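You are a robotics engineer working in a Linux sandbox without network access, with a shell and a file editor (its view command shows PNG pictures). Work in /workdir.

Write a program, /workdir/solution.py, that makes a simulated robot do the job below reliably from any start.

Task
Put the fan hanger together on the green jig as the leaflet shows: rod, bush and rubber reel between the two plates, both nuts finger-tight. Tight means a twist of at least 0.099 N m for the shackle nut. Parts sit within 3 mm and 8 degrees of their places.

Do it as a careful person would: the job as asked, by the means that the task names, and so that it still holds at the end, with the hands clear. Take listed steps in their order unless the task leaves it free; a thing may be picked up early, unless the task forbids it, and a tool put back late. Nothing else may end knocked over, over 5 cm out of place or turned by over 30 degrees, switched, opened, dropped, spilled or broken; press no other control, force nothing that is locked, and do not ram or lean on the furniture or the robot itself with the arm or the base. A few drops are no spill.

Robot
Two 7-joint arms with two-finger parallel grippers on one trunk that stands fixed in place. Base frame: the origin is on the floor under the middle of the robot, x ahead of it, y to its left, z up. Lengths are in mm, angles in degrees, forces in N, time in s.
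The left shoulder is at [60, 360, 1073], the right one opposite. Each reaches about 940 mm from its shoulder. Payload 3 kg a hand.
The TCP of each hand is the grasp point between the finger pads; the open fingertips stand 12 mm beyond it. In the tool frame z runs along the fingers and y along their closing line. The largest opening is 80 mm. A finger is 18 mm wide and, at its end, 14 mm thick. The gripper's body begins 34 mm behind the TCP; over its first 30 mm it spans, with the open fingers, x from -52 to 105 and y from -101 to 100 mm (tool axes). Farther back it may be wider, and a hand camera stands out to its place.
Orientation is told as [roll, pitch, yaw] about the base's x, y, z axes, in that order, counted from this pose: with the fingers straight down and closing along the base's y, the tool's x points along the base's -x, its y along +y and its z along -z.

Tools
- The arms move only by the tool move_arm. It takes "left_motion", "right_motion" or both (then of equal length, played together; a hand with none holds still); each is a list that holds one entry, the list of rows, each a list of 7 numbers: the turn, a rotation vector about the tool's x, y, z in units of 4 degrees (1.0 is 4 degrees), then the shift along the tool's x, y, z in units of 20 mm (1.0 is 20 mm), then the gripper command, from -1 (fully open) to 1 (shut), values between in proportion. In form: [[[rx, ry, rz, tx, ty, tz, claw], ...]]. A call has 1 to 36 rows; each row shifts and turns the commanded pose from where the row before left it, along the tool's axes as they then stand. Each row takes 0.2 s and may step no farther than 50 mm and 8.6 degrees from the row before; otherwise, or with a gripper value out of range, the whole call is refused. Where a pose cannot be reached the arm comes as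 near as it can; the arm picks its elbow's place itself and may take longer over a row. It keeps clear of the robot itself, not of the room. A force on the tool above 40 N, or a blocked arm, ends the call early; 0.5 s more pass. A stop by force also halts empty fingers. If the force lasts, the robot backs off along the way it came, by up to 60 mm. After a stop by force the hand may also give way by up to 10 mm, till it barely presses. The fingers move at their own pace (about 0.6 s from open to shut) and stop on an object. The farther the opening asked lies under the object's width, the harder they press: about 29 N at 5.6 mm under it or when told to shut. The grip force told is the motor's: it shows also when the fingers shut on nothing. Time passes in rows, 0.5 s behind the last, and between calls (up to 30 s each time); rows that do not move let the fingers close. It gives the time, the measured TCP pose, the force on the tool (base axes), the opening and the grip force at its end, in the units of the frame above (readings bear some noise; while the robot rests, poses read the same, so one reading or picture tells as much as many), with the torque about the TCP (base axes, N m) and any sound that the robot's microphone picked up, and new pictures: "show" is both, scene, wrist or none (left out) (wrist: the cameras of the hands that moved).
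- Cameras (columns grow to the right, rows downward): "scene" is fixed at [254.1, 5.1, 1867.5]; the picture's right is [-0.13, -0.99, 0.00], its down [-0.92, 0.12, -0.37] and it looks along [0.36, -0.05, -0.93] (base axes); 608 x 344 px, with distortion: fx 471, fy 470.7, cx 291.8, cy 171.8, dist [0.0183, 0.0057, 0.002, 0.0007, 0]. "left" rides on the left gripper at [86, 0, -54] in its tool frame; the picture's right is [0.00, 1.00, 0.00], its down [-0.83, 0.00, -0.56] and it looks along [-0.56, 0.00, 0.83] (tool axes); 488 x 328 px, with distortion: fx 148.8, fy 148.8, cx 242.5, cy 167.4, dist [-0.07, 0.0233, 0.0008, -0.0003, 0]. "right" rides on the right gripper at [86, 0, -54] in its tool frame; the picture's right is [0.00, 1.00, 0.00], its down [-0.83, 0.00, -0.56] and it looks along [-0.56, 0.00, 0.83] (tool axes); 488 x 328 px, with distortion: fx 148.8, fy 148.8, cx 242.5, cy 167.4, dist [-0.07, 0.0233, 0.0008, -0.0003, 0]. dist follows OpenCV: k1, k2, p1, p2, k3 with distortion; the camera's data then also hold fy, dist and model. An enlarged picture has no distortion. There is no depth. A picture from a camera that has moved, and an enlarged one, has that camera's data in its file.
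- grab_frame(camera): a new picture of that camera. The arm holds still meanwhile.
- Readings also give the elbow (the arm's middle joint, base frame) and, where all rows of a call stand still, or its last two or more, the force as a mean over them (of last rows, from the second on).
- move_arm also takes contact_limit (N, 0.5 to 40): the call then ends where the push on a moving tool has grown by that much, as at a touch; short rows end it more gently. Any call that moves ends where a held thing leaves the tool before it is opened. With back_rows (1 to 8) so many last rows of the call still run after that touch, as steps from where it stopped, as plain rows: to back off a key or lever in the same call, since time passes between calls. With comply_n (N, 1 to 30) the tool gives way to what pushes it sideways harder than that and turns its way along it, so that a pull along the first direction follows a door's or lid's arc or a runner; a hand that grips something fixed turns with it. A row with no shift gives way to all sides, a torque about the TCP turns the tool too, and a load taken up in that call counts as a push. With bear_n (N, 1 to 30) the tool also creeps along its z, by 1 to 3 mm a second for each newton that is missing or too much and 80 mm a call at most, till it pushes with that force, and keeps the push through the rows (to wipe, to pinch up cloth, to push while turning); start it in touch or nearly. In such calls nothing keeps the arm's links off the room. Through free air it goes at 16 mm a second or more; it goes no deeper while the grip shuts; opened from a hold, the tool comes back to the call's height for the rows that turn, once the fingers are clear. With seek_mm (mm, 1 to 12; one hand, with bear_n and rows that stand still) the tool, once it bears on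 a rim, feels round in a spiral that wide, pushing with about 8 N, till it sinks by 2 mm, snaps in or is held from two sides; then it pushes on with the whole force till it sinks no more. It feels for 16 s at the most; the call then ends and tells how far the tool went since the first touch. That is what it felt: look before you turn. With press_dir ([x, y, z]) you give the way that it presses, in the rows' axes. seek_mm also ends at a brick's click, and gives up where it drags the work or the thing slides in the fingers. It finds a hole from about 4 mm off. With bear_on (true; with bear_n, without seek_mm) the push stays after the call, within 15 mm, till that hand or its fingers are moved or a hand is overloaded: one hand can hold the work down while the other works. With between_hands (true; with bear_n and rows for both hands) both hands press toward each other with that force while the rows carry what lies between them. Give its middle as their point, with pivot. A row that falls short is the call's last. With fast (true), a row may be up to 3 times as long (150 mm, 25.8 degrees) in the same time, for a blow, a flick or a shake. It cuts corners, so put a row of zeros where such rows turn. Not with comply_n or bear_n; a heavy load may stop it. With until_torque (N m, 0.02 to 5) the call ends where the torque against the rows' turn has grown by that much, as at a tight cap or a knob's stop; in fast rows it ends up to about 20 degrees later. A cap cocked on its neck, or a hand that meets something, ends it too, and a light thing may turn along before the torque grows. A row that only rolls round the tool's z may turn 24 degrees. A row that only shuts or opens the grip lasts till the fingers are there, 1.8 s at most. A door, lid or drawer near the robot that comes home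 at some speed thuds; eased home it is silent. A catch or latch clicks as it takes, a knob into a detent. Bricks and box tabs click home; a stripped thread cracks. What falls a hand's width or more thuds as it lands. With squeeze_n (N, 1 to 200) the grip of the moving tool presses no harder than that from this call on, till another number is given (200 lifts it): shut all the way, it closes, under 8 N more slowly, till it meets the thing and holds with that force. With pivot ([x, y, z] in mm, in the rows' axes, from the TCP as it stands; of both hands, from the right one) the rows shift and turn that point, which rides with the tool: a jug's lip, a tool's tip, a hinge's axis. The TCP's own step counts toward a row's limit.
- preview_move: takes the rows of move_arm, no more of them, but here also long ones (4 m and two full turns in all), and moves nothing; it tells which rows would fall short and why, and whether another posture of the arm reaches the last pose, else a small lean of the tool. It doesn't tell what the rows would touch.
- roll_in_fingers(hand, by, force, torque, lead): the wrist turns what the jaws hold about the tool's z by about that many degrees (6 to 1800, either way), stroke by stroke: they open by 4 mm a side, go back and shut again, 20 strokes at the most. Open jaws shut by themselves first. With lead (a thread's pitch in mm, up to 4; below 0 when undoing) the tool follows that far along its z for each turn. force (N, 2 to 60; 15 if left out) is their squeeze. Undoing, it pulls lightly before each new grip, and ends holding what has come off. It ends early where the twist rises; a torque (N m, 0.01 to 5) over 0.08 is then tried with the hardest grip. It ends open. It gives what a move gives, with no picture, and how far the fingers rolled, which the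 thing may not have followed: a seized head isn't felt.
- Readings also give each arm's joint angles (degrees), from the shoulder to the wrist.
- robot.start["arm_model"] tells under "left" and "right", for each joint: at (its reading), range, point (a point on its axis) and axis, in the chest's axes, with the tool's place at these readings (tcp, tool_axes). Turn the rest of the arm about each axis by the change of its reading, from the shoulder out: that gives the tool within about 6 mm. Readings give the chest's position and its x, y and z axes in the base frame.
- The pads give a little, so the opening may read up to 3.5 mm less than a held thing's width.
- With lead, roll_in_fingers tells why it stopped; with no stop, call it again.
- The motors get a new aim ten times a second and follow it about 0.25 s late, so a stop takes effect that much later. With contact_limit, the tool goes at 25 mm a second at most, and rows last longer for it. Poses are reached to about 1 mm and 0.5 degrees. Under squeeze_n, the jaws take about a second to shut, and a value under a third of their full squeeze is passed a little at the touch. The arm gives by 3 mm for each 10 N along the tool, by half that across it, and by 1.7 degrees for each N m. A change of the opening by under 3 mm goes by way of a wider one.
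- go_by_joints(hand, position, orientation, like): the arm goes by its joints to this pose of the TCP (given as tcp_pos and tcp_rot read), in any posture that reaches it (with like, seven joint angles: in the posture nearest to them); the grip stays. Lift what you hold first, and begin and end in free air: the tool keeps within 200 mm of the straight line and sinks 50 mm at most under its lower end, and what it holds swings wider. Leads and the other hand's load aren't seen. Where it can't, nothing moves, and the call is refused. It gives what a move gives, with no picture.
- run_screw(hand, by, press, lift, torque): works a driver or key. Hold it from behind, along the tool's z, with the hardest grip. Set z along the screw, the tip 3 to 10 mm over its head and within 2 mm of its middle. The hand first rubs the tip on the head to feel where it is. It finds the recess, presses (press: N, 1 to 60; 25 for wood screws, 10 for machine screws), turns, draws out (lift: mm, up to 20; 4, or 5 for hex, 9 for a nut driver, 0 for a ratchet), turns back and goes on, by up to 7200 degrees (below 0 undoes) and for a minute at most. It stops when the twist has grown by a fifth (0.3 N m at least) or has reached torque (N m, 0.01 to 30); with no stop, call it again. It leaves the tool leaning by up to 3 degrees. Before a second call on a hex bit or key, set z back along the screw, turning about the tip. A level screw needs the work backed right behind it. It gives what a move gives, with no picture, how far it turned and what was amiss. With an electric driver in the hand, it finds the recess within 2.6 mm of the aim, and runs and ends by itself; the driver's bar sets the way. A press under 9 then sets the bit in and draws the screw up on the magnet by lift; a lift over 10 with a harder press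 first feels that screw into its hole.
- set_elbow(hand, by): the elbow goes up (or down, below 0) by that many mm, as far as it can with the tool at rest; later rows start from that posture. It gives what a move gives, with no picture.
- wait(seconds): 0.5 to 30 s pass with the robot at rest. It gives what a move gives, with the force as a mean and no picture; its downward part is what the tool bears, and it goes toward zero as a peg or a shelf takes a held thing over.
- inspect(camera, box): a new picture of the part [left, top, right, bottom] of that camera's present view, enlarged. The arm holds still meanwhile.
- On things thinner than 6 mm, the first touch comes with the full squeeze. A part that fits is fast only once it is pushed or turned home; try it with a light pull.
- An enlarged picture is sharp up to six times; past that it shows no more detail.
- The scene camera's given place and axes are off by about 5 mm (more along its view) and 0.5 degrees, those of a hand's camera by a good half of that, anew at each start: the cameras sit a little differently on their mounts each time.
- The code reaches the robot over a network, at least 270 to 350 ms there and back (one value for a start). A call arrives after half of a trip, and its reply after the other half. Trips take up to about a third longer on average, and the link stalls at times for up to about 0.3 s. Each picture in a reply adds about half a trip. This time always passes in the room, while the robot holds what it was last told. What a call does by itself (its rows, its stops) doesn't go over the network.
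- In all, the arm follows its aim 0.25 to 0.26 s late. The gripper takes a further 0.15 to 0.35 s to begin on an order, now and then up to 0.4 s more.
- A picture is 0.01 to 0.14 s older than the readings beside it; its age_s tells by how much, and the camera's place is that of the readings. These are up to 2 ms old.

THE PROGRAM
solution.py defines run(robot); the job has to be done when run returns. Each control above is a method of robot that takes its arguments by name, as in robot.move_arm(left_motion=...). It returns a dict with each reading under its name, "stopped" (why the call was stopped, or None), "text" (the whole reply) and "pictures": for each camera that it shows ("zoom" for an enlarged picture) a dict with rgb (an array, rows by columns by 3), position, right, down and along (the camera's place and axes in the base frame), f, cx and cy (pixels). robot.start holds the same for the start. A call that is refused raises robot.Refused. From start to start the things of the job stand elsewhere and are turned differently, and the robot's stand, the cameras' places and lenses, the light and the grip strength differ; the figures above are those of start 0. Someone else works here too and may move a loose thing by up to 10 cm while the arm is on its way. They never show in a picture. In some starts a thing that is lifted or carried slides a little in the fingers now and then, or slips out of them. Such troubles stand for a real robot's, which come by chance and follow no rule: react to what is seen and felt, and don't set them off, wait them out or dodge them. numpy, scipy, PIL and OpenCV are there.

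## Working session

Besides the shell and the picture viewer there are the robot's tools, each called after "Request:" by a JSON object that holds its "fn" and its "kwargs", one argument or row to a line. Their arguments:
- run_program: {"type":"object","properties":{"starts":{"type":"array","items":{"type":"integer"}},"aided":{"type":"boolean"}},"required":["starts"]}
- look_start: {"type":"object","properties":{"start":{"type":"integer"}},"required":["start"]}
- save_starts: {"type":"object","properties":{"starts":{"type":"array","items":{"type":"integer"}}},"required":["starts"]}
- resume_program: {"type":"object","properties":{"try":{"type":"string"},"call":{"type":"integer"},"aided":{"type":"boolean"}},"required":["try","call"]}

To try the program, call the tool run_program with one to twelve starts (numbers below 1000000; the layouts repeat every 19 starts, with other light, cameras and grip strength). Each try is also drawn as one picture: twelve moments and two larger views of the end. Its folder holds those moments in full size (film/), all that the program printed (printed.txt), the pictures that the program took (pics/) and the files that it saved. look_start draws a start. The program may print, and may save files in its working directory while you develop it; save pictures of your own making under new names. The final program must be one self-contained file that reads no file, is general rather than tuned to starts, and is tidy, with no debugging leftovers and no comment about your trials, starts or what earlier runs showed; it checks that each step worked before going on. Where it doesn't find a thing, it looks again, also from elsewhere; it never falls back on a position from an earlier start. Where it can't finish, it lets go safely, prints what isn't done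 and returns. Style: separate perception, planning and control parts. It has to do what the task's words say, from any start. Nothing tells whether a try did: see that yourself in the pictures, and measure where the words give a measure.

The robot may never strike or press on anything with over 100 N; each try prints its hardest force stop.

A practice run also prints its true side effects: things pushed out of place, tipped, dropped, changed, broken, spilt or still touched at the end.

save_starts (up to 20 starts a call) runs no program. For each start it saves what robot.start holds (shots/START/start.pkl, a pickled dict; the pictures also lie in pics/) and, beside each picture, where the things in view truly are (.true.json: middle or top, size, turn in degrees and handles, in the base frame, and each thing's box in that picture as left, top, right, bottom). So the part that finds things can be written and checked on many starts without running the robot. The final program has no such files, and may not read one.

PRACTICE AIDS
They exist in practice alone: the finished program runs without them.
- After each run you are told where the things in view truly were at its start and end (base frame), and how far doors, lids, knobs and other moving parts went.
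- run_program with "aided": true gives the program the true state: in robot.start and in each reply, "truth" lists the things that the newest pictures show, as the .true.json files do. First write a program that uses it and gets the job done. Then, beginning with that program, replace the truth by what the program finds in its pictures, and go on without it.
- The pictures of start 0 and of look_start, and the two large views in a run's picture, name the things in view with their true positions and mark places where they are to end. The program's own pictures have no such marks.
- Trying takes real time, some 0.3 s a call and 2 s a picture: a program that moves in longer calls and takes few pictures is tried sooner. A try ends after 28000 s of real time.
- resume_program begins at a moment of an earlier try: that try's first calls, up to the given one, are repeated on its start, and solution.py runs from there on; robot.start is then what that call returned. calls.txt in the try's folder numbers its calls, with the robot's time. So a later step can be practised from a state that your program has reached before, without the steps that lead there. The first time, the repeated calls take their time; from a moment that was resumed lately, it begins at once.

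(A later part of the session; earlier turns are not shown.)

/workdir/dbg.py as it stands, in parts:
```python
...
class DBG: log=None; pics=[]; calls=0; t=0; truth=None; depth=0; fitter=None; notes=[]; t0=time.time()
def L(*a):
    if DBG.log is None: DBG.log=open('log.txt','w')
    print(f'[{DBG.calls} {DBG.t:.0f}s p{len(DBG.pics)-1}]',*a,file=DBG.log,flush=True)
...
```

Request:
{"fn": "run_program", "kwargs": {
  "starts": [2,9,0,7],
  "aided": true
}}

```text
start 2: the program ran to its end; ended at 874 s after 436 calls; force stops 0; side effects: none; picture: runs/014_start2/film.png
truly, at the start (base frame, mm): white down rod middle [611.0, -67.0, 826.0], turned -86.0 degrees; shackle bolt middle [591.0, 82.0, 822.0], turned -180.0 degrees; shackle plate middle [611.0, 296.0, 817.0], turned -98.0 degrees; shackle bolt middle [547.0, 3.0, 822.0], turned 9.0 degrees; shackle plate middle [567.0, 303.0, 817.0], turned -98.0 degrees; brass reel bush middle [582.0, -300.0, 810.0], turned -82.0 degrees; rubber hanger reel middle [691.0, -237.0, 810.0], turned 116.0 degrees; shackle nut middle [634.0, 127.0, 804.0], turned 108.0 degrees; shackle nut middle [620.0, 164.0, 804.0], turned -67.0 degrees; wooden parts board middle [610.0, 296.0, 808.0], turned -98.0 degrees; wooden rod rest middle [611.0, -67.0, 812.0], turned -86.0 degrees; burnt stator middle [895.0, -165.0, 919.0], turned 90.0 degrees
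truly, at the end (base frame, mm): white down rod middle [611.0, -67.0, 826.0], turned -86.0 degrees; shackle bolt middle [690.0, 100.0, 830.0], turned -150.0 degrees; shackle plate middle [611.0, 296.0, 817.0], turned -98.0 degrees; shackle bolt middle [690.0, 48.0, 830.0], turned 89.0 degrees; shackle plate middle [691.0, 74.0, 814.0], turned 90.0 degrees; brass reel bush middle [691.0, 101.0, 826.0], turned 61.0 degrees; rubber hanger reel middle [691.0, 101.0, 826.0], turned 121.0 degrees; shackle nut middle [634.0, 127.0, 804.0], turned 108.0 degrees; shackle nut middle [620.0, 164.0, 804.0], turned -67.0 degrees; wooden parts board middle [610.0, 296.0, 808.0], turned -98.0 degrees; hanger leaflet middle [758.0, -515.0, 933.0], turned -104.0 degrees
Trying again: the reel is not seen in its place
Trying again: no reel is to be seen within reach
Trying again: no reel is to be seen within reach
Trying again: no reel is to be seen within reach
Trying again: no reel is to be seen within reach
Trying again: no reel is to be seen within reach
Trying again: no reel is to be seen within reach
Trying again: no reel is to be seen within reach
Giving up: no reel is to be seen within reach
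Not done: reel not fitted, rod not fitted, upper plate not fitted, outer nut not fitted, inner nut not fitted, outer nut not tight, inner nut not tight

start 9: the program ran to its end; ended at 1358 s after 718 calls; force stops 0; side effects: none; picture: runs/014_start9/film.png
truly, at the start (base frame, mm): white down rod middle [529.0, -151.0, 826.0], turned -92.0 degrees; shackle bolt middle [710.0, 13.0, 822.0], turned 165.0 degrees; shackle plate middle [641.0, 252.0, 817.0], turned -94.0 degrees; shackle bolt middle [580.0, -44.0, 822.0], turned -68.0 degrees; shackle plate middle [596.0, 255.0, 817.0], turned -94.0 degrees; brass reel bush middle [473.0, -276.0, 810.0], turned -95.0 degrees; rubber hanger reel middle [624.0, -279.0, 810.0], turned -108.0 degrees; shackle nut middle [490.0, 78.0, 804.0], turned 68.0 degrees; shackle nut middle [561.0, 73.0, 804.0], turned 12.0 degrees; wooden rod rest middle [529.0, -151.0, 812.0], turned -92.0 degrees; burnt stator middle [845.0, -215.0, 919.0], turned 90.0 degrees; scorched rotor ring middle [845.0, -215.0, 865.0], turned 110.0 degrees; scorched rotor ring middle [845.0, -215.0, 839.0], turned 100.0 degrees; hanger leaflet middle [710.0, -565.0, 933.0], turned -103.0 degrees; wooden parts board middle [639.0, 252.0, 808.0], turned -94.0 degrees; scorched rotor ring middle [845.0, -215.0, 813.0], turned 90.0 degrees
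truly, at the end (base frame, mm): white down rod middle [640.0, -104.0, 827.0], turned -90.0 degrees; shackle bolt middle [640.0, -2.0, 830.0], turned 150.0 degrees; shackle plate middle [640.0, 24.0, 838.0], turned -91.0 degrees; shackle bolt middle [640.0, 50.0, 830.0], turned -98.0 degrees; shackle plate middle [641.0, 25.0, 814.0], turned -90.0 degrees; brass reel bush middle [640.0, 50.0, 826.0], turned 46.0 degrees; rubber hanger reel middle [640.0, 50.0, 826.0], turned 94.0 degrees; shackle nut middle [640.0, 50.0, 844.0], turned -179.0 degrees; shackle nut middle [640.0, -2.0, 852.0], turned -180.0 degrees; hanger leaflet middle [710.0, -565.0, 933.0], turned -103.0 degrees
Trying again: stopped in row 1 (right hand): the held thing left the tool; the commanded pose is now the measured one
Trying again: the bush does not go into its place
Trying again: the fingers met something beside the plate
Trying again: the fingers met something beside the plate
Trying again: the fingers met something beside the plate
Trying again: no hand has room to turn the inner nut
Trying again: no hand has room to turn the inner nut
Trying again: no hand has room to turn the inner nut
Trying again: no hand has room to turn the inner nut
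Trying again: no hand has room to turn the inner nut
Trying again: no hand has room to turn the inner nut
Trying again: no hand has room to turn the inner nut
Trying again: no hand has room to turn the inner nut
Giving up: no hand has room to turn the inner nut
Not done: inner nut not tight
['155:heard: thud']

start 0: the program ran to its end; ended at 1005 s after 513 calls; force stops 0; side effects: hg bush on the floor; picture: runs/014_start0/film.png
truly, at the start (base frame, mm): white down rod middle [600.0, 36.0, 826.0], turned -82.0 degrees; shackle bolt middle [676.0, 225.0, 822.0], turned -107.0 degrees; shackle plate middle [697.0, 352.0, 817.0], turned -52.0 degrees; shackle bolt middle [579.0, 390.0, 822.0], turned -8.0 degrees; shackle plate middle [662.0, 324.0, 817.0], turned -52.0 degrees; brass reel bush middle [675.0, -104.0, 810.0], turned -116.0 degrees; rubber hanger reel middle [799.0, -133.0, 810.0], turned -105.0 degrees; shackle nut middle [650.0, 192.0, 804.0], turned 98.0 degrees; shackle nut middle [599.0, 214.0, 804.0], turned 83.0 degrees; wooden rod rest middle [600.0, 36.0, 812.0], turned -82.0 degrees; wooden parts board middle [696.0, 351.0, 808.0], turned -52.0 degrees
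truly, at the end (base frame, mm): white down rod middle [600.0, 36.0, 826.0], turned -82.0 degrees; shackle bolt middle [740.0, 148.0, 830.0], turned -149.0 degrees; shackle plate middle [697.0, 352.0, 817.0], turned -52.0 degrees; shackle bolt middle [740.0, 200.0, 830.0], turned 148.0 degrees; shackle plate middle [740.0, 173.0, 814.0], turned -89.0 degrees; rubber hanger reel middle [799.0, -133.0, 810.0], turned -105.0 degrees; shackle nut middle [650.0, 192.0, 804.0], turned 98.0 degrees; shackle nut middle [599.0, 214.0, 804.0], turned 83.0 degrees; wooden parts board middle [696.0, 351.0, 808.0], turned -52.0 degrees
Trying again: the fingers met something beside the plate
Trying again: stopped in row 1 (left hand): the held thing left the tool; the commanded pose is now the measured one
Trying again: the bush cannot be put down as it is held
Trying again: the right arm fell short
Trying again: no bush is to be seen within reach
Trying again: no bush is to be seen within reach
Trying again: no bush is to be seen within reach
Trying again: no bush is to be seen within reach
Trying again: no bush is to be seen within reach
Giving up: no bush is to be seen within reach
Not done: bush not fitted, reel not fitted, rod not fitted, upper plate not fitted, outer nut not fitted, inner nut not fitted, outer nut not tight, inner nut not tight
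['203:heard: thud', '321:heard: thud, thud, thud, thud']

start 7: the program ran to its end; ended at 2054 s after 1178 calls; force stops 0; side effects: none; picture: runs/014_start7/film.png
truly, at the start (base frame, mm): white down rod middle [543.0, -162.0, 826.0], turned -85.0 degrees; shackle bolt middle [623.0, 52.0, 805.0], turned 79.0 degrees; shackle plate middle [712.0, 237.0, 817.0], turned -73.0 degrees; shackle bolt middle [600.0, 285.0, 822.0], turned -4.0 degrees; shackle plate middle [669.0, 223.0, 817.0], turned -73.0 degrees; brass reel bush middle [628.0, -217.0, 810.0], turned -73.0 degrees; rubber hanger reel middle [752.0, -240.0, 810.0], turned 142.0 degrees; shackle nut middle [595.0, 97.0, 804.0], turned -65.0 degrees; shackle nut middle [546.0, 34.0, 804.0], turned -130.0 degrees; wooden rod rest middle [543.0, -162.0, 812.0], turned -85.0 degrees; hanger leaflet middle [758.0, -564.0, 933.0], turned -104.0 degrees; burnt stator middle [895.0, -215.0, 919.0], turned 90.0 degrees; wooden parts board middle [710.0, 236.0, 808.0], turned -73.0 degrees; scorched rotor ring middle [895.0, -215.0, 865.0], turned 110.0 degrees; scorched rotor ring middle [895.0, -215.0, 839.0], turned 100.0 degrees; scorched rotor ring middle [895.0, -215.0, 813.0], turned 90.0 degrees
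truly, at the end (base frame, mm): white down rod middle [690.0, -104.0, 827.0], turned -90.0 degrees; shackle bolt middle [690.0, -1.0, 830.0], turned -30.0 degrees; shackle plate middle [690.0, 24.0, 838.0], turned 89.0 degrees; shackle plate middle [690.0, 25.0, 814.0], turned -90.0 degrees; rubber hanger reel middle [690.0, 50.0, 826.0], turned 54.0 degrees; shackle nut middle [690.0, 50.0, 844.0], turned -4.0 degrees; shackle nut middle [690.0, -1.0, 852.0], turned 134.0 degrees; hanger leaflet middle [758.0, -564.0, 933.0], turned -104.0 degrees
Trying again: the bolt is not where it was seen
Trying again: the bolt is not where it was seen
Trying again: the bolt is not where it was seen
Trying again: the fingers met something beside the plate
Trying again: the outer nut is not seen in its place
Trying again: the outer nut does not go into its place
Trying again: the outer nut does not go into its place
Trying again: the outer nut does not go into its place
Trying again: the outer nut does not go into its place
Trying again: the outer nut does not go into its place
Trying again: the outer nut does not go into its place
Trying again: no nut is to be seen within reach
Trying again: no hand has room to turn the inner nut
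Trying again: no hand has room to turn the inner nut
Trying again: no hand has room to turn the inner nut
Trying again: no hand has room to turn the inner nut
Trying again: no hand has room to turn the inner nut
Trying again: no hand has room to turn the inner nut
Trying again: no hand has room to turn the inner nut
Trying again: no hand has room to turn the inner nut
Giving up: no hand has room to turn the inner nut
Not done: inner nut not tight
```

```bash
cd /workdir && tail -qn1 runs/014_start*/log.txt; sed -i 's/^def L(\*a):/def L(*a):\n    a=[" ".join(" ".join(map(str,a)).split(" ")).replace("[ ","[")]; a=[__import__("re").sub(r"(?<=\\S) +"," ",a[0])]/' dbg.py; grep -v "    mv\|align\|^      " runs/014_start9/log.txt | sed 's/  */ /g' | cut -c1-175 | head -120
```

```text
[513 1005s p234] END 1652.5597414970398 227.871932845
[436 874s p223] END 1370.9658665657043 224.763113794
[1178 2054s p295] END 4334.769390583038 139.187104462
[718 1357s p186] END 2625.4683713912964 105.377107757
[1 3s p-1] SURVEY
[24 49s p12] calibrate [-0.64 -0.94 -1.41][ 0.3 -0. -0. ] [644.46 -5.09 800. ][ 0. 0. -90.] [0.95, 0.27, 0.33]
[24 49s p12] calibrate [-4.13 0.97 -0.32][0.4 0.1 0.1] [647.92 -6.45 800. ][ 0. 0. -90.] [0.95, 0.09, 0.15]
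[24 49s p12] calibrate [-0.76 -0.63 -1.47][ 0.4 -0. -0. ] [644.58 -5.11 800. ][ 0. 0. -89.9] [0.95, 0.27, 0.33]
[24 49s p12] calibrate [ 3.89 -3.13 -2.17][-0. 0.2 -0.1] [640. -2.21 800. ][ 0. 0. -90.] [0.95, 0.95, 0.95]
[47 99s p25] calibrate [ 1.86 -4.03 -4.68][-0.2 0.1 -0.2] [640.68 -1.66 800. ][ 0. 0. -89.9] [0.94, 0.94, 0.96]
[47 99s p25] parts 14s 
[47 99s p25] STEP outer bolt
[47 99s p25] plan 1.0s bolt left direct cost 38 [579.6 -43.4 836.4] yaw -205 lean 20
[52 141s p26] locate bolt [580.35 -43.99 799.62][ 0. -0. -68.1] moved [-0.46 -0.01 0.03] [0.77] truth-est [-0.3 -0. 0.2] yaw -68.0 tilt 0
[52 141s p26] plan 0.7s bolt left direct cost 31 [579.1 -43.4 836.4] yaw -203 lean 20
[55 146s p27] locate bolt [580.16 -44. 799.05][ 0. -0. -68.4] moved [-0.19 -0.02 -0.57] [0.73] truth-est [-0.2 0. 0.8] yaw -68.0 tilt 0
[60 153s p28] held bolt d [0.08 0.45 0. ] [-0.18 0.67 0.69] [0.78] truth-est [0.2 0.4 1.2] yaw -68.0 tilt 0
[61 160s p28] hover [639.1 48.3 902.6] yaw -226 lean 19 o 6.9
[62 160s p29] held bolt d [ 0.29 -0.9 0.01] [-0.12 -0.09 -0.4 ] [0.82] truth-est [ 0.5 -0.2 1.3] yaw -91.0 tilt 1
[63 160s p30] jig [640.09 -2.02 800. ][ -0. 0. -90.]
[66 166s p31] held bolt d [-0.53 0.06 -0. ] [-0.06 -0.26 -0.39] [0.84] truth-est [0.1 0.1 0.6] yaw -90.0 tilt 0
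[74 176s p32] held bolt d [0.02 0.1 0. ] [ 0. 0.25 -0.22] [0.82] truth-est [ 0.3 -0.2 1. ] yaw -90.0 tilt 0
[76 180s p32] let go, mouth [639.81 49.62 806.66]
[79 183s p33] fitted outer bolt [-51.55 -0.42 7.3 ][ 0.1 -0. 0.2] d [ 0.45 -0.42 -0.1 ] [0.8] truth-est [0.3 0.5 0.5] yaw -90.0 tilt 0
[79 183s p33] STEP inner bolt
[79 183s p33] plan 1.8s bolt left direct cost 231 [709.5 12. 836.5] yaw 46 lean -10
[82 200s p34] locate bolt [709.72 12.47 799.68][ 0. 0. -134.9] moved [-0.22 -0.05 0.13] [0.79] truth-est [0.3 0.5 0.2] yaw 165.0 tilt 0
[82 200s p34] plan 1.1s bolt left direct cost 230 [709.2 12. 836.6] yaw 45 lean -10
[85 207s p35] locate bolt [709.47 12.3 800.05][ 0. 0. -134.6] moved [-0.26 -0.17 0.37] [0.74] truth-est [ 0.5 0.7 -0.2] yaw 165.0 tilt 0
[90 215s p36] held bolt d [-0.42 -0.23 -0.01] [-0.04 -1.14 -0.11] [0.79] truth-est [ 0.5 0.8 -0.7] yaw 165.0 tilt 0
[91 221s p36] hover [641.9 -1.1 901.4] yaw 30 lean -9 o 7.3
[92 221s p37] held bolt d [-0.09 0.36 -0.02] [ 0.04 -0.07 -0.29] [0.74] truth-est [ 0.7 0.3 -0.2] yaw 150.0 tilt 1
[93 221s p38] jig [640.18 -1.9 800. ][ 0. 0. -90.]
[96 227s p39] held bolt d [ 0.46 -0.3 0.01] [0.08 0.82 0.05] [0.71] truth-est [ 0.1 0.5 -0.4] yaw 150.0 tilt 1
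[104 237s p40] held bolt d [-0.4 0.04 -0.02] [-0.04 -0.55 0.13] [0.72] truth-est [ 0.6 0.7 -0.3] yaw 150.0 tilt 0
[110 246s p40] let go, mouth [639.66 -2.49 808.01]
[113 249s p41] fitted inner bolt [0.08 0.28 7.41][ -0.1 -0. -59.6] d [0.08 0.28 0.01] [0.79] truth-est [-0.5 0. 0.4] yaw 150.0 tilt 0
[113 249s p41] STEP lower plate
[113 249s p41] plan 0.6s plate left direct cost 108 [596.1 256.7 824.2] yaw -94 lean -20
[116 260s p42] locate plate [596. 255.08 815.81][-0. 0. 85.9] moved [-0.05 -0.22 -0.01] [0.86] truth-est [-0. -0.1 -0.3] yaw -94.0 tilt 0
[116 260s p42] plan 0.3s plate left direct cost 104 [596.1 256.4 824.2] yaw -94 lean -20
[119 265s p43] locate plate [596.02 255.13 815.86][-0. 0. 85.9] moved [0.02 0.05 0.05] [0.82] truth-est [-0. -0.1 -0.4] yaw -94.0 tilt 0
[124 273s p44] held plate d [0.94 0.15 0.08] [-0.11 -0.25 0.06] [0.74] truth-est [-0.2 1.6 0.3] yaw -94.0 tilt 0
[125 280s p44] hover [642.6 26.9 882.8] yaw -90 lean -20 o 25.0
[126 280s p45] held plate d [-0.66 -0.38 0.03] [-0.26 0.14 -0.09] [0.83] truth-est [0.6 1. 0.7] yaw -90.0 tilt 1
[127 280s p46] jig [639.93 -2.92 800. ][ 0. 0. -90.]
[127 280s p46] fitted outer bolt [-52.34 -0.37 7.3 ][ 0.1 -0. 0.2] d [-0.79 0.04 -0. ] [0.74] truth-est [0.5 0.6 0.5] yaw -90.0 tilt 0
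[127 280s p46] fitted inner bolt [-0.26 0.31 7.41][ -0.1 -0. -59.6] d [-0.35 0.03 -0. ] [0.77] truth-est [-0.3 0.7 0.4] yaw 150.0 tilt 0
[133 288s p47] held plate d [-0.29 0.35 0.02] [ 0.09 -0.02 -0.14] [0.82] truth-est [0.2 0.8 0.5] yaw -90.0 tilt 0
[139 300s p47] let go, mouth [640.64 23.75 818.59]
[142 304s p48] fitted lower plate [-26.7 0.74 12.55][ -0. 0.1 -179.6] d [-0.39 0.77 -0.15] [0.84] truth-est [ 0.3 0.2 -0.1] yaw -90.0 tilt 0
[142 304s p48] STEP bush
[142 304s p48] plan 1.1s bush right direct cost 266 [ 473. -278.4 815.6] yaw -110 lean 30
[146 322s p49] locate bush [ 473.58 -276.01 798.54][-0. 0. 74.1] moved [-0.12 0.5 -0.03] [0.89] truth-est [-0.6 0. 1. ] yaw -95.0 tilt 0
[146 322s p49] plan 0.8s bush right direct cost 273 [ 473. -277.9 815.6] yaw -106 lean 30
[149 332s p50] locate bush [ 473.58 -276.13 798.24][-0. 0. 72.1] moved [-0.01 -0.12 -0.3 ] [0.83] truth-est [-0.6 0.1 1.3] yaw -95.0 tilt 0
[154 340s p51] held bush d [ 0.23 0.7 -0. ] [-0.58 -1.24 -0. ] [0.86] truth-est [-0.8 0.3 2.2] yaw -93.0 tilt 0
[155 349s p51] TEXT ['heard: thud']
[155 349s p51] SETBACK the bush is not in the fingers
[155 349s p51] LOOK AROUND [ 605.4 -11.6 1082.2]
[156 350s p51] SETBACK stopped in row 1 (right hand): the held thing left the tool; the commanded pose is now the measured one
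[156 350s p51] STEP bush
[156 350s p51] SURVEY
[187 394s p71] parts 8s 
[187 394s p71] plan 1.5s bush right direct cost 93 [600. -25.3 814.3] yaw -12 lean 0
[190 423s p72] locate bush [600.4 -24.71 799.26][ 0. 0. 165.6] moved [ 0.44 0.59 -0.01] [0.88] truth-est [-0.4 -0.3 0.2] yaw 92.0 tilt 0
[190 423s p72] plan 1.7s bush right direct cost 71 [600.4 -24.7 814.3] yaw 16 lean 0
[193 434s p73] locate bush [600.51 -24.7 799.05][ 0. 0. -164.4] moved [ 0.11 0. -0.21] [0.88] truth-est [-0.5 -0.3 0.5] yaw 92.0 tilt 0
[198 442s p74] held bush d [2.65 0.26 0.09] [-0.42 -3.03 0. ] [0.95] truth-est [-2.3 -0.6 2. ] yaw 68.0 tilt 1
[199 448s p74] hover [640.7 51. 885.2] yaw -45 lean 3 o 11.2
[200 448s p75] held bush d [0.07 0.49 0. ] [-0.35 0.35 0. ] [0.86] truth-est [-2.2 1.2 2.7] yaw 8.0 tilt 2
[201 448s p76] jig [640.97 -1.54 800. ][ 0. 0. -89.9]
[201 448s p76] fitted outer bolt [-51.85 -0.33 7.3 ][ 0.1 -0. 0.2] d [-0.3 0.09 -0. ] [0.76] truth-est [-0.5 -0.3 0.5] yaw -90.0 tilt 0
[204 452s p77] held bush d [ 0.18 -0.04 0.01] [ 0.16 -0.04 0. ] [0.9] truth-est [-2.9 1.6 2.1] yaw 8.0 tilt 2
[209 458s p78] held bush d [-0.46 -0.02 -0. ] [ 0.2 -0.08 0. ] [0.93] truth-est [-1.9 1. 2.4] yaw 8.0 tilt 2
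[217 468s p79] held bush d [ 0.08 0.06 -0. ] [-0.06 -0.22 0. ] [0.9] truth-est [-2.4 1.5 1.7] yaw 8.0 tilt 2
[224 477s p80] held bush d [-0.12 -0.01 -0. ] [-0.07 -0.03 -0. ] [0.88] truth-est [-2.3 1.2 2.1] yaw 8.0 tilt 2
[232 487s p81] held bush d [-0.01 -0.06 -0. ] [ 0.2 0.04 -0. ] [0.91] truth-est [-2.1 0.8 2. ] yaw 8.0 tilt 2
[240 496s p82] held bush d [0.04 0.01 0. ] [0.02 0.19 0. ] [0.88] truth-est [-2.3 1.2 2.4] yaw 8.0 tilt 2
[245 502s p83] held bush d [ 0.19 -0.08 0. ] [ 0.09 -0.14 0. ] [0.93] truth-est [-2.3 1.5 1.7] yaw 8.0 tilt 2
[249 507s p84] held bush d [0.28 0.03 0.01] [-0.06 0.12 -0. ] [0.88] truth-est [-2.5 1.7 1.9] yaw 8.0 tilt 2
[257 516s p85] held bush d [-0.64 0.15 -0.01] [ 0.03 -0.22 0. ] [0.91] truth-est [-2.5 0.8 1.8] yaw 8.0 tilt 1
[262 523s p86] held bush d [ 0.48 -0.14 0.01] [ 0.07 0.42 -0. ] [0.87] truth-est [-1.9 1.8 2.2] yaw 8.0 tilt 2
[270 533s p87] held bush d [-0.36 -0.17 0. ] [ 0.13 -0.24 0. ] [0.92] truth-est [-1.9 0.8 2.3] yaw 9.0 tilt 2
[276 540s p88] held bush d [0.33 0.14 0. ] [-0.17 -0.12 -0. ] [0.93] truth-est [-2.7 1.4 1.7] yaw 9.0 tilt 1
[279 545s p88] SETBACK the bush does not go into its place
[281 552s p88] hover [600. -26.3 884. ] yaw 16 lean 3 o 11.1
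[283 558s p88] let go, mouth [601.02 -25.66 798.2 ]
[285 562s p88] STEP bush
[285 562s p88] plan 1.3s bush right direct cost 72 [600.5 -24.7 814. ] yaw 16 lean 0
[287 568s p89] locate bush [598.98 -26.38 799.07][ 0. 0. -166.4] moved [-1.53 -1.68 0.02] [0.88] truth-est [-1. -0.6 0.4] yaw 69.0 tilt 0
[287 568s p89] plan 1.2s bush right direct cost 65 [599. -26.4 814.1] yaw 14 lean 0
[290 576s p90] locate bush [598.71 -26.39 799.43][ -0. 0. -166.4] moved [-0.26 -0.01 0.36] [0.85] truth-est [-0.7 -0.6 0.1] yaw 69.0 tilt 0
[295 584s p91] held bush d [ 2.71 0.24 -1.16] [-0.17 -1.9 -0. ] [0.95] truth-est [-2.5 -0.9 2.1] yaw 70.0 tilt 0
[296 589s p91] hover [639.4 49.3 884.8] yaw -15 lean 2 o 11.1
[297 589s p92] held bush d [-0.14 0.15 0. ] [-0.02 0.24 -0. ] [0.91] truth-est [-2.4 0.8 2.5] yaw 42.0 tilt 2
[298 589s p93] jig [640.86 -1.62 800. ][ 0. 0. -89.9]
[298 589s p93] fitted outer bolt [-51.6 -0.09 7.3 ][ 0.1 -0. 0.2] d [-0.05 0.33 0. ] [0.82] truth-est [-0.7 0. 0.5] yaw -90.0 tilt 0
[301 593s p94] held bush d [0.32 0.17 0. ] [-0.04 -0.18 -0. ] [0.91] truth-est [-2.7 -0.3 2.5] yaw 42.0 tilt 1
[309 602s p95] held bush d [-0.97 0.14 -0.02] [ 0.01 -0.11 -0. ] [0.9] truth-est [-2.5 -0.4 1.9] yaw 42.0 tilt 2
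[313 607s p96] held bush d [ 0.65 -0.24 0.01] [0.24 0.1 0. ] [0.91] truth-est [-3. 0.4 2. ] yaw 42.0 tilt 2
[319 621s p96] let go, mouth [642.6 48.96 813.85]
[322 624s p97] fitted bush [-51.53 -0.11 15.78][ 0.1 -0.1 -105. ] d [ 0.07 -0.02 0.08] [0.78] truth-est [-0.7 -0.9 -0.3] yaw 43.0 tilt 0
[322 624s p97] STEP reel
[322 624s p97] plan 0.2s reel right direct cost 21 [ 625.2 -278.8 813.6] yaw -257 lean 0
[325 635s p98] locate reel [ 624.59 -278.65 799.62][ -0. -0. -78.8] moved [-0.59 0.19 -0.01] [0.76] truth-est [-0.6 -0.3 -0.1] yaw -108.0 tilt 0
[325 635s p98] plan 0.1s reel right direct cost 17 [ 624.6 -278.7 813.6] yaw -259 lean 0
[328 640s p99] locate reel [ 624.46 -278.6 799.39][ -0. 0. -82.8] moved [-0.13 0.06 -0.23] [0.78] truth-est [-0.5 -0.4 0.1] yaw -108.0 tilt 0
[333 648s p100] held reel d [ 0.06 -0.15 0.18] [-0.53 -0.54 0. ] [0.65] truth-est [-0.2 -0.5 0.9] yaw -109.0 tilt 0
[335 659s p100] hover [639.2 51.2 880.2] yaw -60 lean 0 o 39.0
[336 659s p101] held reel d [0.83 0.73 0.16] [-0.21 -0.18 0. ] [0.6] truth-est [-1.3 0.1 0.4] yaw 94.0 tilt 0
[337 659s p102] jig [641.08 -2.03 800. ][ 0. 0. -89.9]
[337 659s p102] fitted bush [-51.23 -0.15 15.78][ 0.1 -0.1 -105. ] d [ 0.3 -0.03 0. ] [0.7] truth-est [-0.9 -0.2 -0.3] yaw 43.0 tilt 0
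[340 664s p103] held reel d [-0.47 0.13 0.23] [0.14 0.07 0. ] [0.64] truth-est [-1.1 0.4 0.6] yaw 94.0 tilt 1
[346 675s p103] let go, mouth [641.1 49.39 815.75]
[349 678s p104] fitted reel [-51.68 -0.05 15.29][ 0.1 0.2 -150. ] d [-0.45 0.09 -0.41] [0.67] truth-est [-1. 0.3 0.2] yaw 94.0 tilt 0
[349 678s p104] STEP rod
[349 678s p104] plan 0.6s rod left direct cost 394 [ 530.8 -128. 828.7] yaw -92 lean -10
[352 694s p105] locate rod [ 528.93 -151.14 825.23][ 0. -0. -92.] moved [-1.15 -0.43 0.4 ] [0.97] truth-est [0.1 0.1 0.8] yaw -92.0 tilt 0
[352 694s p105] plan 0.3s rod left direct cost 396 [ 529.7 -128.5 829.1] yaw -92 lean -10
[355 703s p106] locate rod [ 528.92 -150.99 825.65][ 0. 0. -92.] moved [-0.01 0.15 0.42] [0.94] truth-est [ 0.1 -0. 0.3] yaw -92.0 tilt 0
[360 710s p107] held rod d [ 0.21 0.1 -0.24] [ 0.2 -0.11 -0.12] [0.97] truth-est [-0.1 0.3 0.2] yaw -92.0 tilt 0
[361 716s p107] hover [640.3 -84.6 879.5] yaw -90 lean -10 o 20.1
[362 716s p108] held rod d [-0.26 0.04 -0.11] [ 0.05 -0.02 0. ] [0.89] truth-est [-0.3 0.6 0.3] yaw -90.0 tilt 0
```

```bash
cd /workdir && ls && wc -l src/*.py dbg.py && cat src/a_geometry.py src/b_parts.py
```

```text
cal13.pkl
dbg.py
e1.py
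e2.py
e3.py
e4.py
e5.py
e6.py
e7.py
exp_arm.py
exp_base.py
jigs.pkl
layouts.pkl
lib.py
mk.sh
mont.py
old
pics
runs
shots
show.py
solution.py
src
start0
t1.py
t10.py
t11.py
t12.py
t13.py
t14.py
t15.py
t2.py
t3.py
t4.py
t5.py
t6.py
t7.py
t8.py
t9.py
v
  166 src/a_geometry.py
  160 src/b_parts.py
  204 src/c_vision.py
  233 src/d_finding.py
  275 src/e_planning.py
  472 src/f_control.py
   84 dbg.py
 1594 total
"""Puts the fan hanger together on the green jig, in the order of the leaflet.

The file has four parts: geometry, perception, planning and control.
Lengths are in mm, angles in degrees and forces in N, all in the robot's base frame.
"""
import itertools
from dataclasses import dataclass

import cv2
import numpy as np
from scipy import ndimage
from scipy.spatial.transform import Rotation

# ======================================================================================
# Geometry: poses and the shapes of the parts
# ======================================================================================

X, Y, Z = np.eye(3)


def unit(v):
    return v / np.maximum(np.linalg.norm(v, axis=-1, keepdims=True), 1e-12)


def turn(axis, degrees):
    return Rotation.from_rotvec(np.asarray(axis, float) * degrees, degrees=True).as_matrix()


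def turn_vector(matrix):
    return Rotation.from_matrix(matrix).as_rotvec(degrees=True)


def wrap(angle, period=360.0):
    return (angle + period / 2) % period - period / 2


def heading(v):
    return float(np.degrees(np.arctan2(v[1], v[0])))


def angle_between(a, b):
    return float(np.degrees(np.arccos(np.clip(unit(a) @ unit(b), -1, 1))))


def flat_distance(a, b):
    return float(np.hypot(a[0] - b[0], a[1] - b[1]))


class Pose:
    """A rigid frame: origin p, axes in the columns of R."""

    def __init__(self, p=(0, 0, 0), R=np.eye(3)):
        self.p, self.R = np.array(p, float), np.array(R, float)

    def __matmul__(self, other):
        return Pose(self.p + self.R @ other.p, self.R @ other.R)

    def __call__(self, points):
        return np.asarray(points, float) @ self.R.T + self.p

    def inverse(self):
        return Pose(-self.R.T @ self.p, self.R.T)

    def shifted(self, by):
        return Pose(self.p + by, self.R)

    def spun(self, degrees):
        return self @ Pose(R=turn(Z, degrees))

    def nudged(self, step):
        """Shifted by step[:3] and turned by step[3:], both in its own axes."""
        return self @ Pose(step[:3], turn(step[3:], 1))


def ring(radius, z, count=32):
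    a = np.arange(count) * 2 * np.pi / count
    return np.c_[radius * np.cos(a), radius * np.sin(a), np.full(count, float(z))]


def hexagon(across_flats, z):
    return ring(across_flats / np.sqrt(3), z, 6)


def rectangle(x0, x1, y0, y1, z):
    return np.array([[x0, y0, z], [x1, y0, z], [x1, y1, z], [x0, y1, z]], float)


def lattice(x0, x1, y0, y1, z0, z1, spacing):
    """Points that fill a box."""
    spans = [np.linspace(a, b, int(np.ceil((b - a) / spacing)) + 1)
             for a, b in ((x0, x1), (y0, y1), (z0, z1))]
    return np.stack(np.meshgrid(*spans), -1).reshape(-1, 3)


class Solid:
    """A convex body between two outlines; a rounded one has no creases on its side."""

    def __init__(self, bottom, top, rounded=False, capped=(True, True)):
        self.corners = np.vstack([bottom, top])
        middle = self.corners.mean(0)
        after = np.roll(np.arange(len(bottom)), -1)
        cap = unit(np.cross(bottom - bottom.mean(0), bottom[after] - bottom.mean(0)).sum(0))
        anchors = np.vstack([bottom, bottom[0], top[0]])
        normals = np.vstack([unit(np.cross(bottom[after] - bottom, top - bottom)), cap, cap])
        normals *= np.sign(((anchors - middle) * normals).sum(1))[:, None]
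        self.normals, self.offsets = normals, (normals * anchors).sum(1)
        self.edges = []
        for i, j in enumerate(after):
            self.edges.append((bottom[j], top[j], normals[i], normals[j], rounded))
            for outline, normal, shown in zip((bottom, top), normals[-2:], capped):
                if shown:
                    self.edges.append((outline[i], outline[j], normals[i], normal, False))

    def hides(self, eye, points, margin):
        """For each point, whether the line of sight runs through the body grown by margin."""
        room = self.offsets + margin - self.normals @ eye
        rate = (points - eye) @ self.normals.T + 1e-12
        crossing = room / rate
        enter = np.where(rate < 0, crossing, 0).max(1)
        leave = np.where(rate > 0, crossing, 1).min(1)
        return np.maximum(enter, 0) < np.minimum(leave, 1)


def box(x0, x1, y0, y1, z0, z1, **options):
    return Solid(rectangle(x0, x1, y0, y1, z0), rectangle(x0, x1, y0, y1, z1), **options)


def cylinder(radius, z0, z1, **options):
    return Solid(ring(radius, z0), ring(radius, z1), rounded=True, **options)


class Shape:
    """Convex bodies and the rims of holes in them, with points spread along all edges.

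    Rough bodies only take up room: their edges are not looked for.
    """

    def __init__(self, solids, rims=(), spacing=1.0, rough=()):
        self.solids = [*solids, *rough]
        edges = [edge for solid in solids for edge in solid.edges]
        for outline, normal in rims:
            edges += [(a, b, normal, normal, False)
                      for a, b in zip(outline, np.roll(outline, -1, 0))]
        rows = []
        for a, b, face, other_face, rounded in edges:
            length = np.linalg.norm(b - a)
            count = max(1, round(length / spacing))
            rows += [(a + (b - a) * (k + 0.5) / count, (b - a) / length, face, other_face,
                      rounded, length / count) for k in range(count)]
        (self.points, self.tangents, self.faces, self.other_faces,
         self.rounded, self.lengths) = map(np.array, zip(*rows))
        self.corners = np.vstack([solid.corners for solid in self.solids])
        self.low, self.high = self.corners.min(0), self.corners.max(0)

    def hides(self, pose, eye, points, margin=0.0):
        to_local = pose.inverse()
        eye, points = to_local(eye), to_local(points)
        return np.any([solid.hides(eye, points, margin) for solid in self.solids], axis=0)

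    def seen_from(self, eye):
        """Indices of the edge points that show from an eye given in the shape's frame."""
        sight = eye - self.points
        first = (sight * self.faces).sum(1) > 0
        second = (sight * self.other_faces).sum(1) > 0
        index = np.flatnonzero(np.where(self.rounded, first != second, first | second))
        return index[~self.hides(Pose(), eye, self.points[index], -0.1)]


BENCH = 800.0            # height of the bench top
PITCH = 52.0             # between the two bolts
JIG_TOP = 11.5           # the pocket block's top over the bench
POCKET_FLOOR = 7.4
BOLT_LENGTH, HEAD_HEIGHT = 44.3, 5.3
PLATE_THICKNESS, SPACER_HEIGHT, NUT_HEIGHT = 3.0, 21.0, 9.0
ROD_RADIUS, ROD_HALF, ROD_HOLE = 10.5, 115.0, 102.0
THREAD_LEAD = 1.25
PLAIN_END = 4.8          # how far a nut slides onto a bolt before the thread takes it


def bore(radius, z0, z1, x=0.0):
    return [(ring(radius, z0) + x * X, -Z), (ring(radius, z1) + x * X, Z)]


def jig_shape():
    """Origin on the bench under the inner pocket, x toward the saddle."""
    return Shape([box(-82, 28, -26, 26, 0, JIG_TOP), box(28, 198, -26, 26, 0, 4)],
                 [(hexagon(13.75, JIG_TOP) + x * X, Z) for x in (0, -PITCH)],
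                 rough=[box(160, 174, -24, 24, 4, 34)])


def bolt_shape():
    """Origin under the head, z toward the tip."""
    neck = BOLT_LENGTH - 2
    return Shape([Solid(hexagon(13, 0), hexagon(13, HEAD_HEIGHT)),
                  cylinder(3.95, HEAD_HEIGHT, neck, capped=(False, False)),
                  Solid(ring(3.95, neck), ring(3, BOLT_LENGTH), True, (False, True))], spacing=0.8)


def plate_shape():
    """Origin in the middle of the underside, x through the holes."""
    a = np.linspace(-np.pi / 2, np.pi / 2, 21)
    end = np.c_[PITCH / 2 + 13 * np.cos(a), 13 * np.sin(a), 0 * a]
    outline = np.vstack([end, -end])
    return Shape([Solid(outline, outline + PLATE_THICKNESS * Z, True)],
                 [rim for x in (-PITCH / 2, PITCH / 2) for rim in bore(4.5, 0, PLATE_THICKNESS, x)])


def rod_shape():
    """Origin in the middle, x along the tube, z along its cross holes."""
    hole = ring(4.5, 0)
    hole[:, 2] = np.sqrt(ROD_RADIUS ** 2 - hole[:, 1] ** 2)
    ends = [ring(ROD_RADIUS, x)[:, [2, 0, 1]] for x in (-ROD_HALF, ROD_HALF)]
    return Shape([Solid(*ends, True)], [(hole * [1, 1, s] + x * X, s * Z)
                                        for x in (-ROD_HOLE, ROD_HOLE) for s in (1, -1)])


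def reel_shape():
    """Origin in the middle of the underside; both flanges have a chamfer outside."""
    top = SPACER_HEIGHT
    return Shape([Solid(ring(18.5, 0), ring(20, 1.5), True, (True, False)), cylinder(20, 1.5, 3.5),
                  cylinder(12, 3.5, top - 3.5, capped=(False, False)),
                  cylinder(20, top - 3.5, top - 1.5),
                  Solid(ring(20, top - 1.5), ring(18.5, top), True, (False, True))],
                 bore(6.3, 0, top))


def bush_shape():
    return Shape([cylinder(6, 0, SPACER_HEIGHT)], bore(4.4, 0, SPACER_HEIGHT))


def nut_shape():
    return Shape([Solid(hexagon(13, 0), hexagon(13, NUT_HEIGHT))], bore(4.35, 0, NUT_HEIGHT), 0.7)


def resting(height, tilt=0):
    return Pose((BENCH + height) * Z, turn(X, tilt))


@dataclass(frozen=True, eq=False)
class Kind:
    """A sort of part: how it looks, how it may lie and how it is held."""
    name: str
    shape: Shape
    rests: tuple              # poses that it can rest in, the usual one first
    period: int               # a turn about z that leaves it as it was
    focus: tuple              # the point to look at, and how much around it
    extent: float
    width: float              # between the pads
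    holds: tuple              # points that may go between the pads
    sides: tuple = (0,)       # headings in its frame at which the hand's camera may stand
    play: float = 6.5         # between the part and each open pad
    overhang: float = -1.0    # how far the fingertips may reach under it
    mouth: tuple = (0, 0, 0)  # the point that goes on or in first


ROUND = 15
JIG = jig_shape()
BOLT = Kind("bolt", bolt_shape(), (resting(0), resting(4.5), resting(6.5, 94)), 60,
            (0, 0, 20), 25, 7.9, ((0, 0, 33),), sides=(0, 15, 30, 45))
PLATE = Kind("plate", plate_shape(), (resting(16), resting(1)), 180,
             (0, 0, 1.5), 40, 26, ((0, 0, 2.5),), play=2.3, overhang=6)
BUSH = Kind("bush", bush_shape(), (resting(0), resting(4.5), resting(6, 90)), ROUND,
            (0, 0, 10), 18, 12, ((0, 0, 11),))
REEL = Kind("reel", reel_shape(), (resting(0), resting(4.5), resting(20, 90)), ROUND,
            (0, 0, 10), 26, 39, ((0, 0, 10),))
ROD = Kind("rod", rod_shape(), (resting(25.7), resting(ROD_RADIUS)), 180,
           (-85, 0, 5), 36, 21, ((-22, 0, -1), (-40, 0, -1)), sides=(180,), play=5,
           mouth=(-ROD_HOLE, 0, -ROD_RADIUS))
NUT = Kind("nut", nut_shape(), (resting(0), resting(4.5), resting(6.5, 90)), 60,
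           (0, 0, 5), 14, 13, ((0, 0, 4.5),))
KINDS = (ROD, PLATE, REEL, NUT, BUSH, BOLT)     # the easiest to tell first


@dataclass(eq=False)
class Part:
    kind: Kind
    pose: Pose

    @property
    def body(self):
        return self.kind.shape, self.pose

    @property
    def middle(self):
        return self.pose((self.kind.shape.low + self.kind.shape.high) / 2)

    @property
    def foot(self):
        return self.pose(self.kind.shape.corners)[:, 2].min()

    def covers(self, point, margin):
        shape, local = self.kind.shape, self.pose.inverse()(point)
        return bool(((local > shape.low - margin) & (local < shape.high + margin)).all())


@dataclass(frozen=True, eq=False)
class Step:
    """A step of the leaflet. Places and heights are in the jig's frame."""
    name: str
    kind: Kind
    place: tuple              # where the part is let go
    period: int               # a turn about z that fits as well
    entry: float              # the height at which its mouth meets its guide
    guides: tuple = ()        # the steps whose parts it goes over; none for a pocket


def leaflet():
    tips = POCKET_FLOOR + BOLT_LENGTH
    lower = POCKET_FLOOR + HEAD_HEIGHT
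    spacers = lower + PLATE_THICKNESS
    upper = spacers + SPACER_HEIGHT
    outer = Step("outer bolt", BOLT, (-PITCH, 0, POCKET_FLOOR), 60, JIG_TOP)
    inner = Step("inner bolt", BOLT, (0, 0, POCKET_FLOOR), 60, JIG_TOP)
    bush = Step("bush", BUSH, (-PITCH, 0, spacers), ROUND, tips, (outer,))
    return (outer, inner,
            Step("lower plate", PLATE, (-PITCH / 2, 0, lower), 180, tips, (outer, inner)),
            bush,
            Step("reel", REEL, (-PITCH, 0, spacers), ROUND, upper, (bush,)),
            Step("rod", ROD, (ROD_HOLE, 0, spacers + ROD_RADIUS), 360, tips, (inner,)),
            Step("upper plate", PLATE, (-PITCH / 2, 0, upper), 180, tips, (outer, inner)),
            Step("outer nut", NUT, (-PITCH, 0, tips - PLAIN_END), ROUND, tips, (outer,)),
            Step("inner nut", NUT, (0, 0, tips - PLAIN_END), ROUND, tips, (inner,)))


STEPS = leaflet()
NUT_SEAT = POCKET_FLOOR + HEAD_HEIGHT + 2 * PLATE_THICKNESS + SPACER_HEIGHT
```

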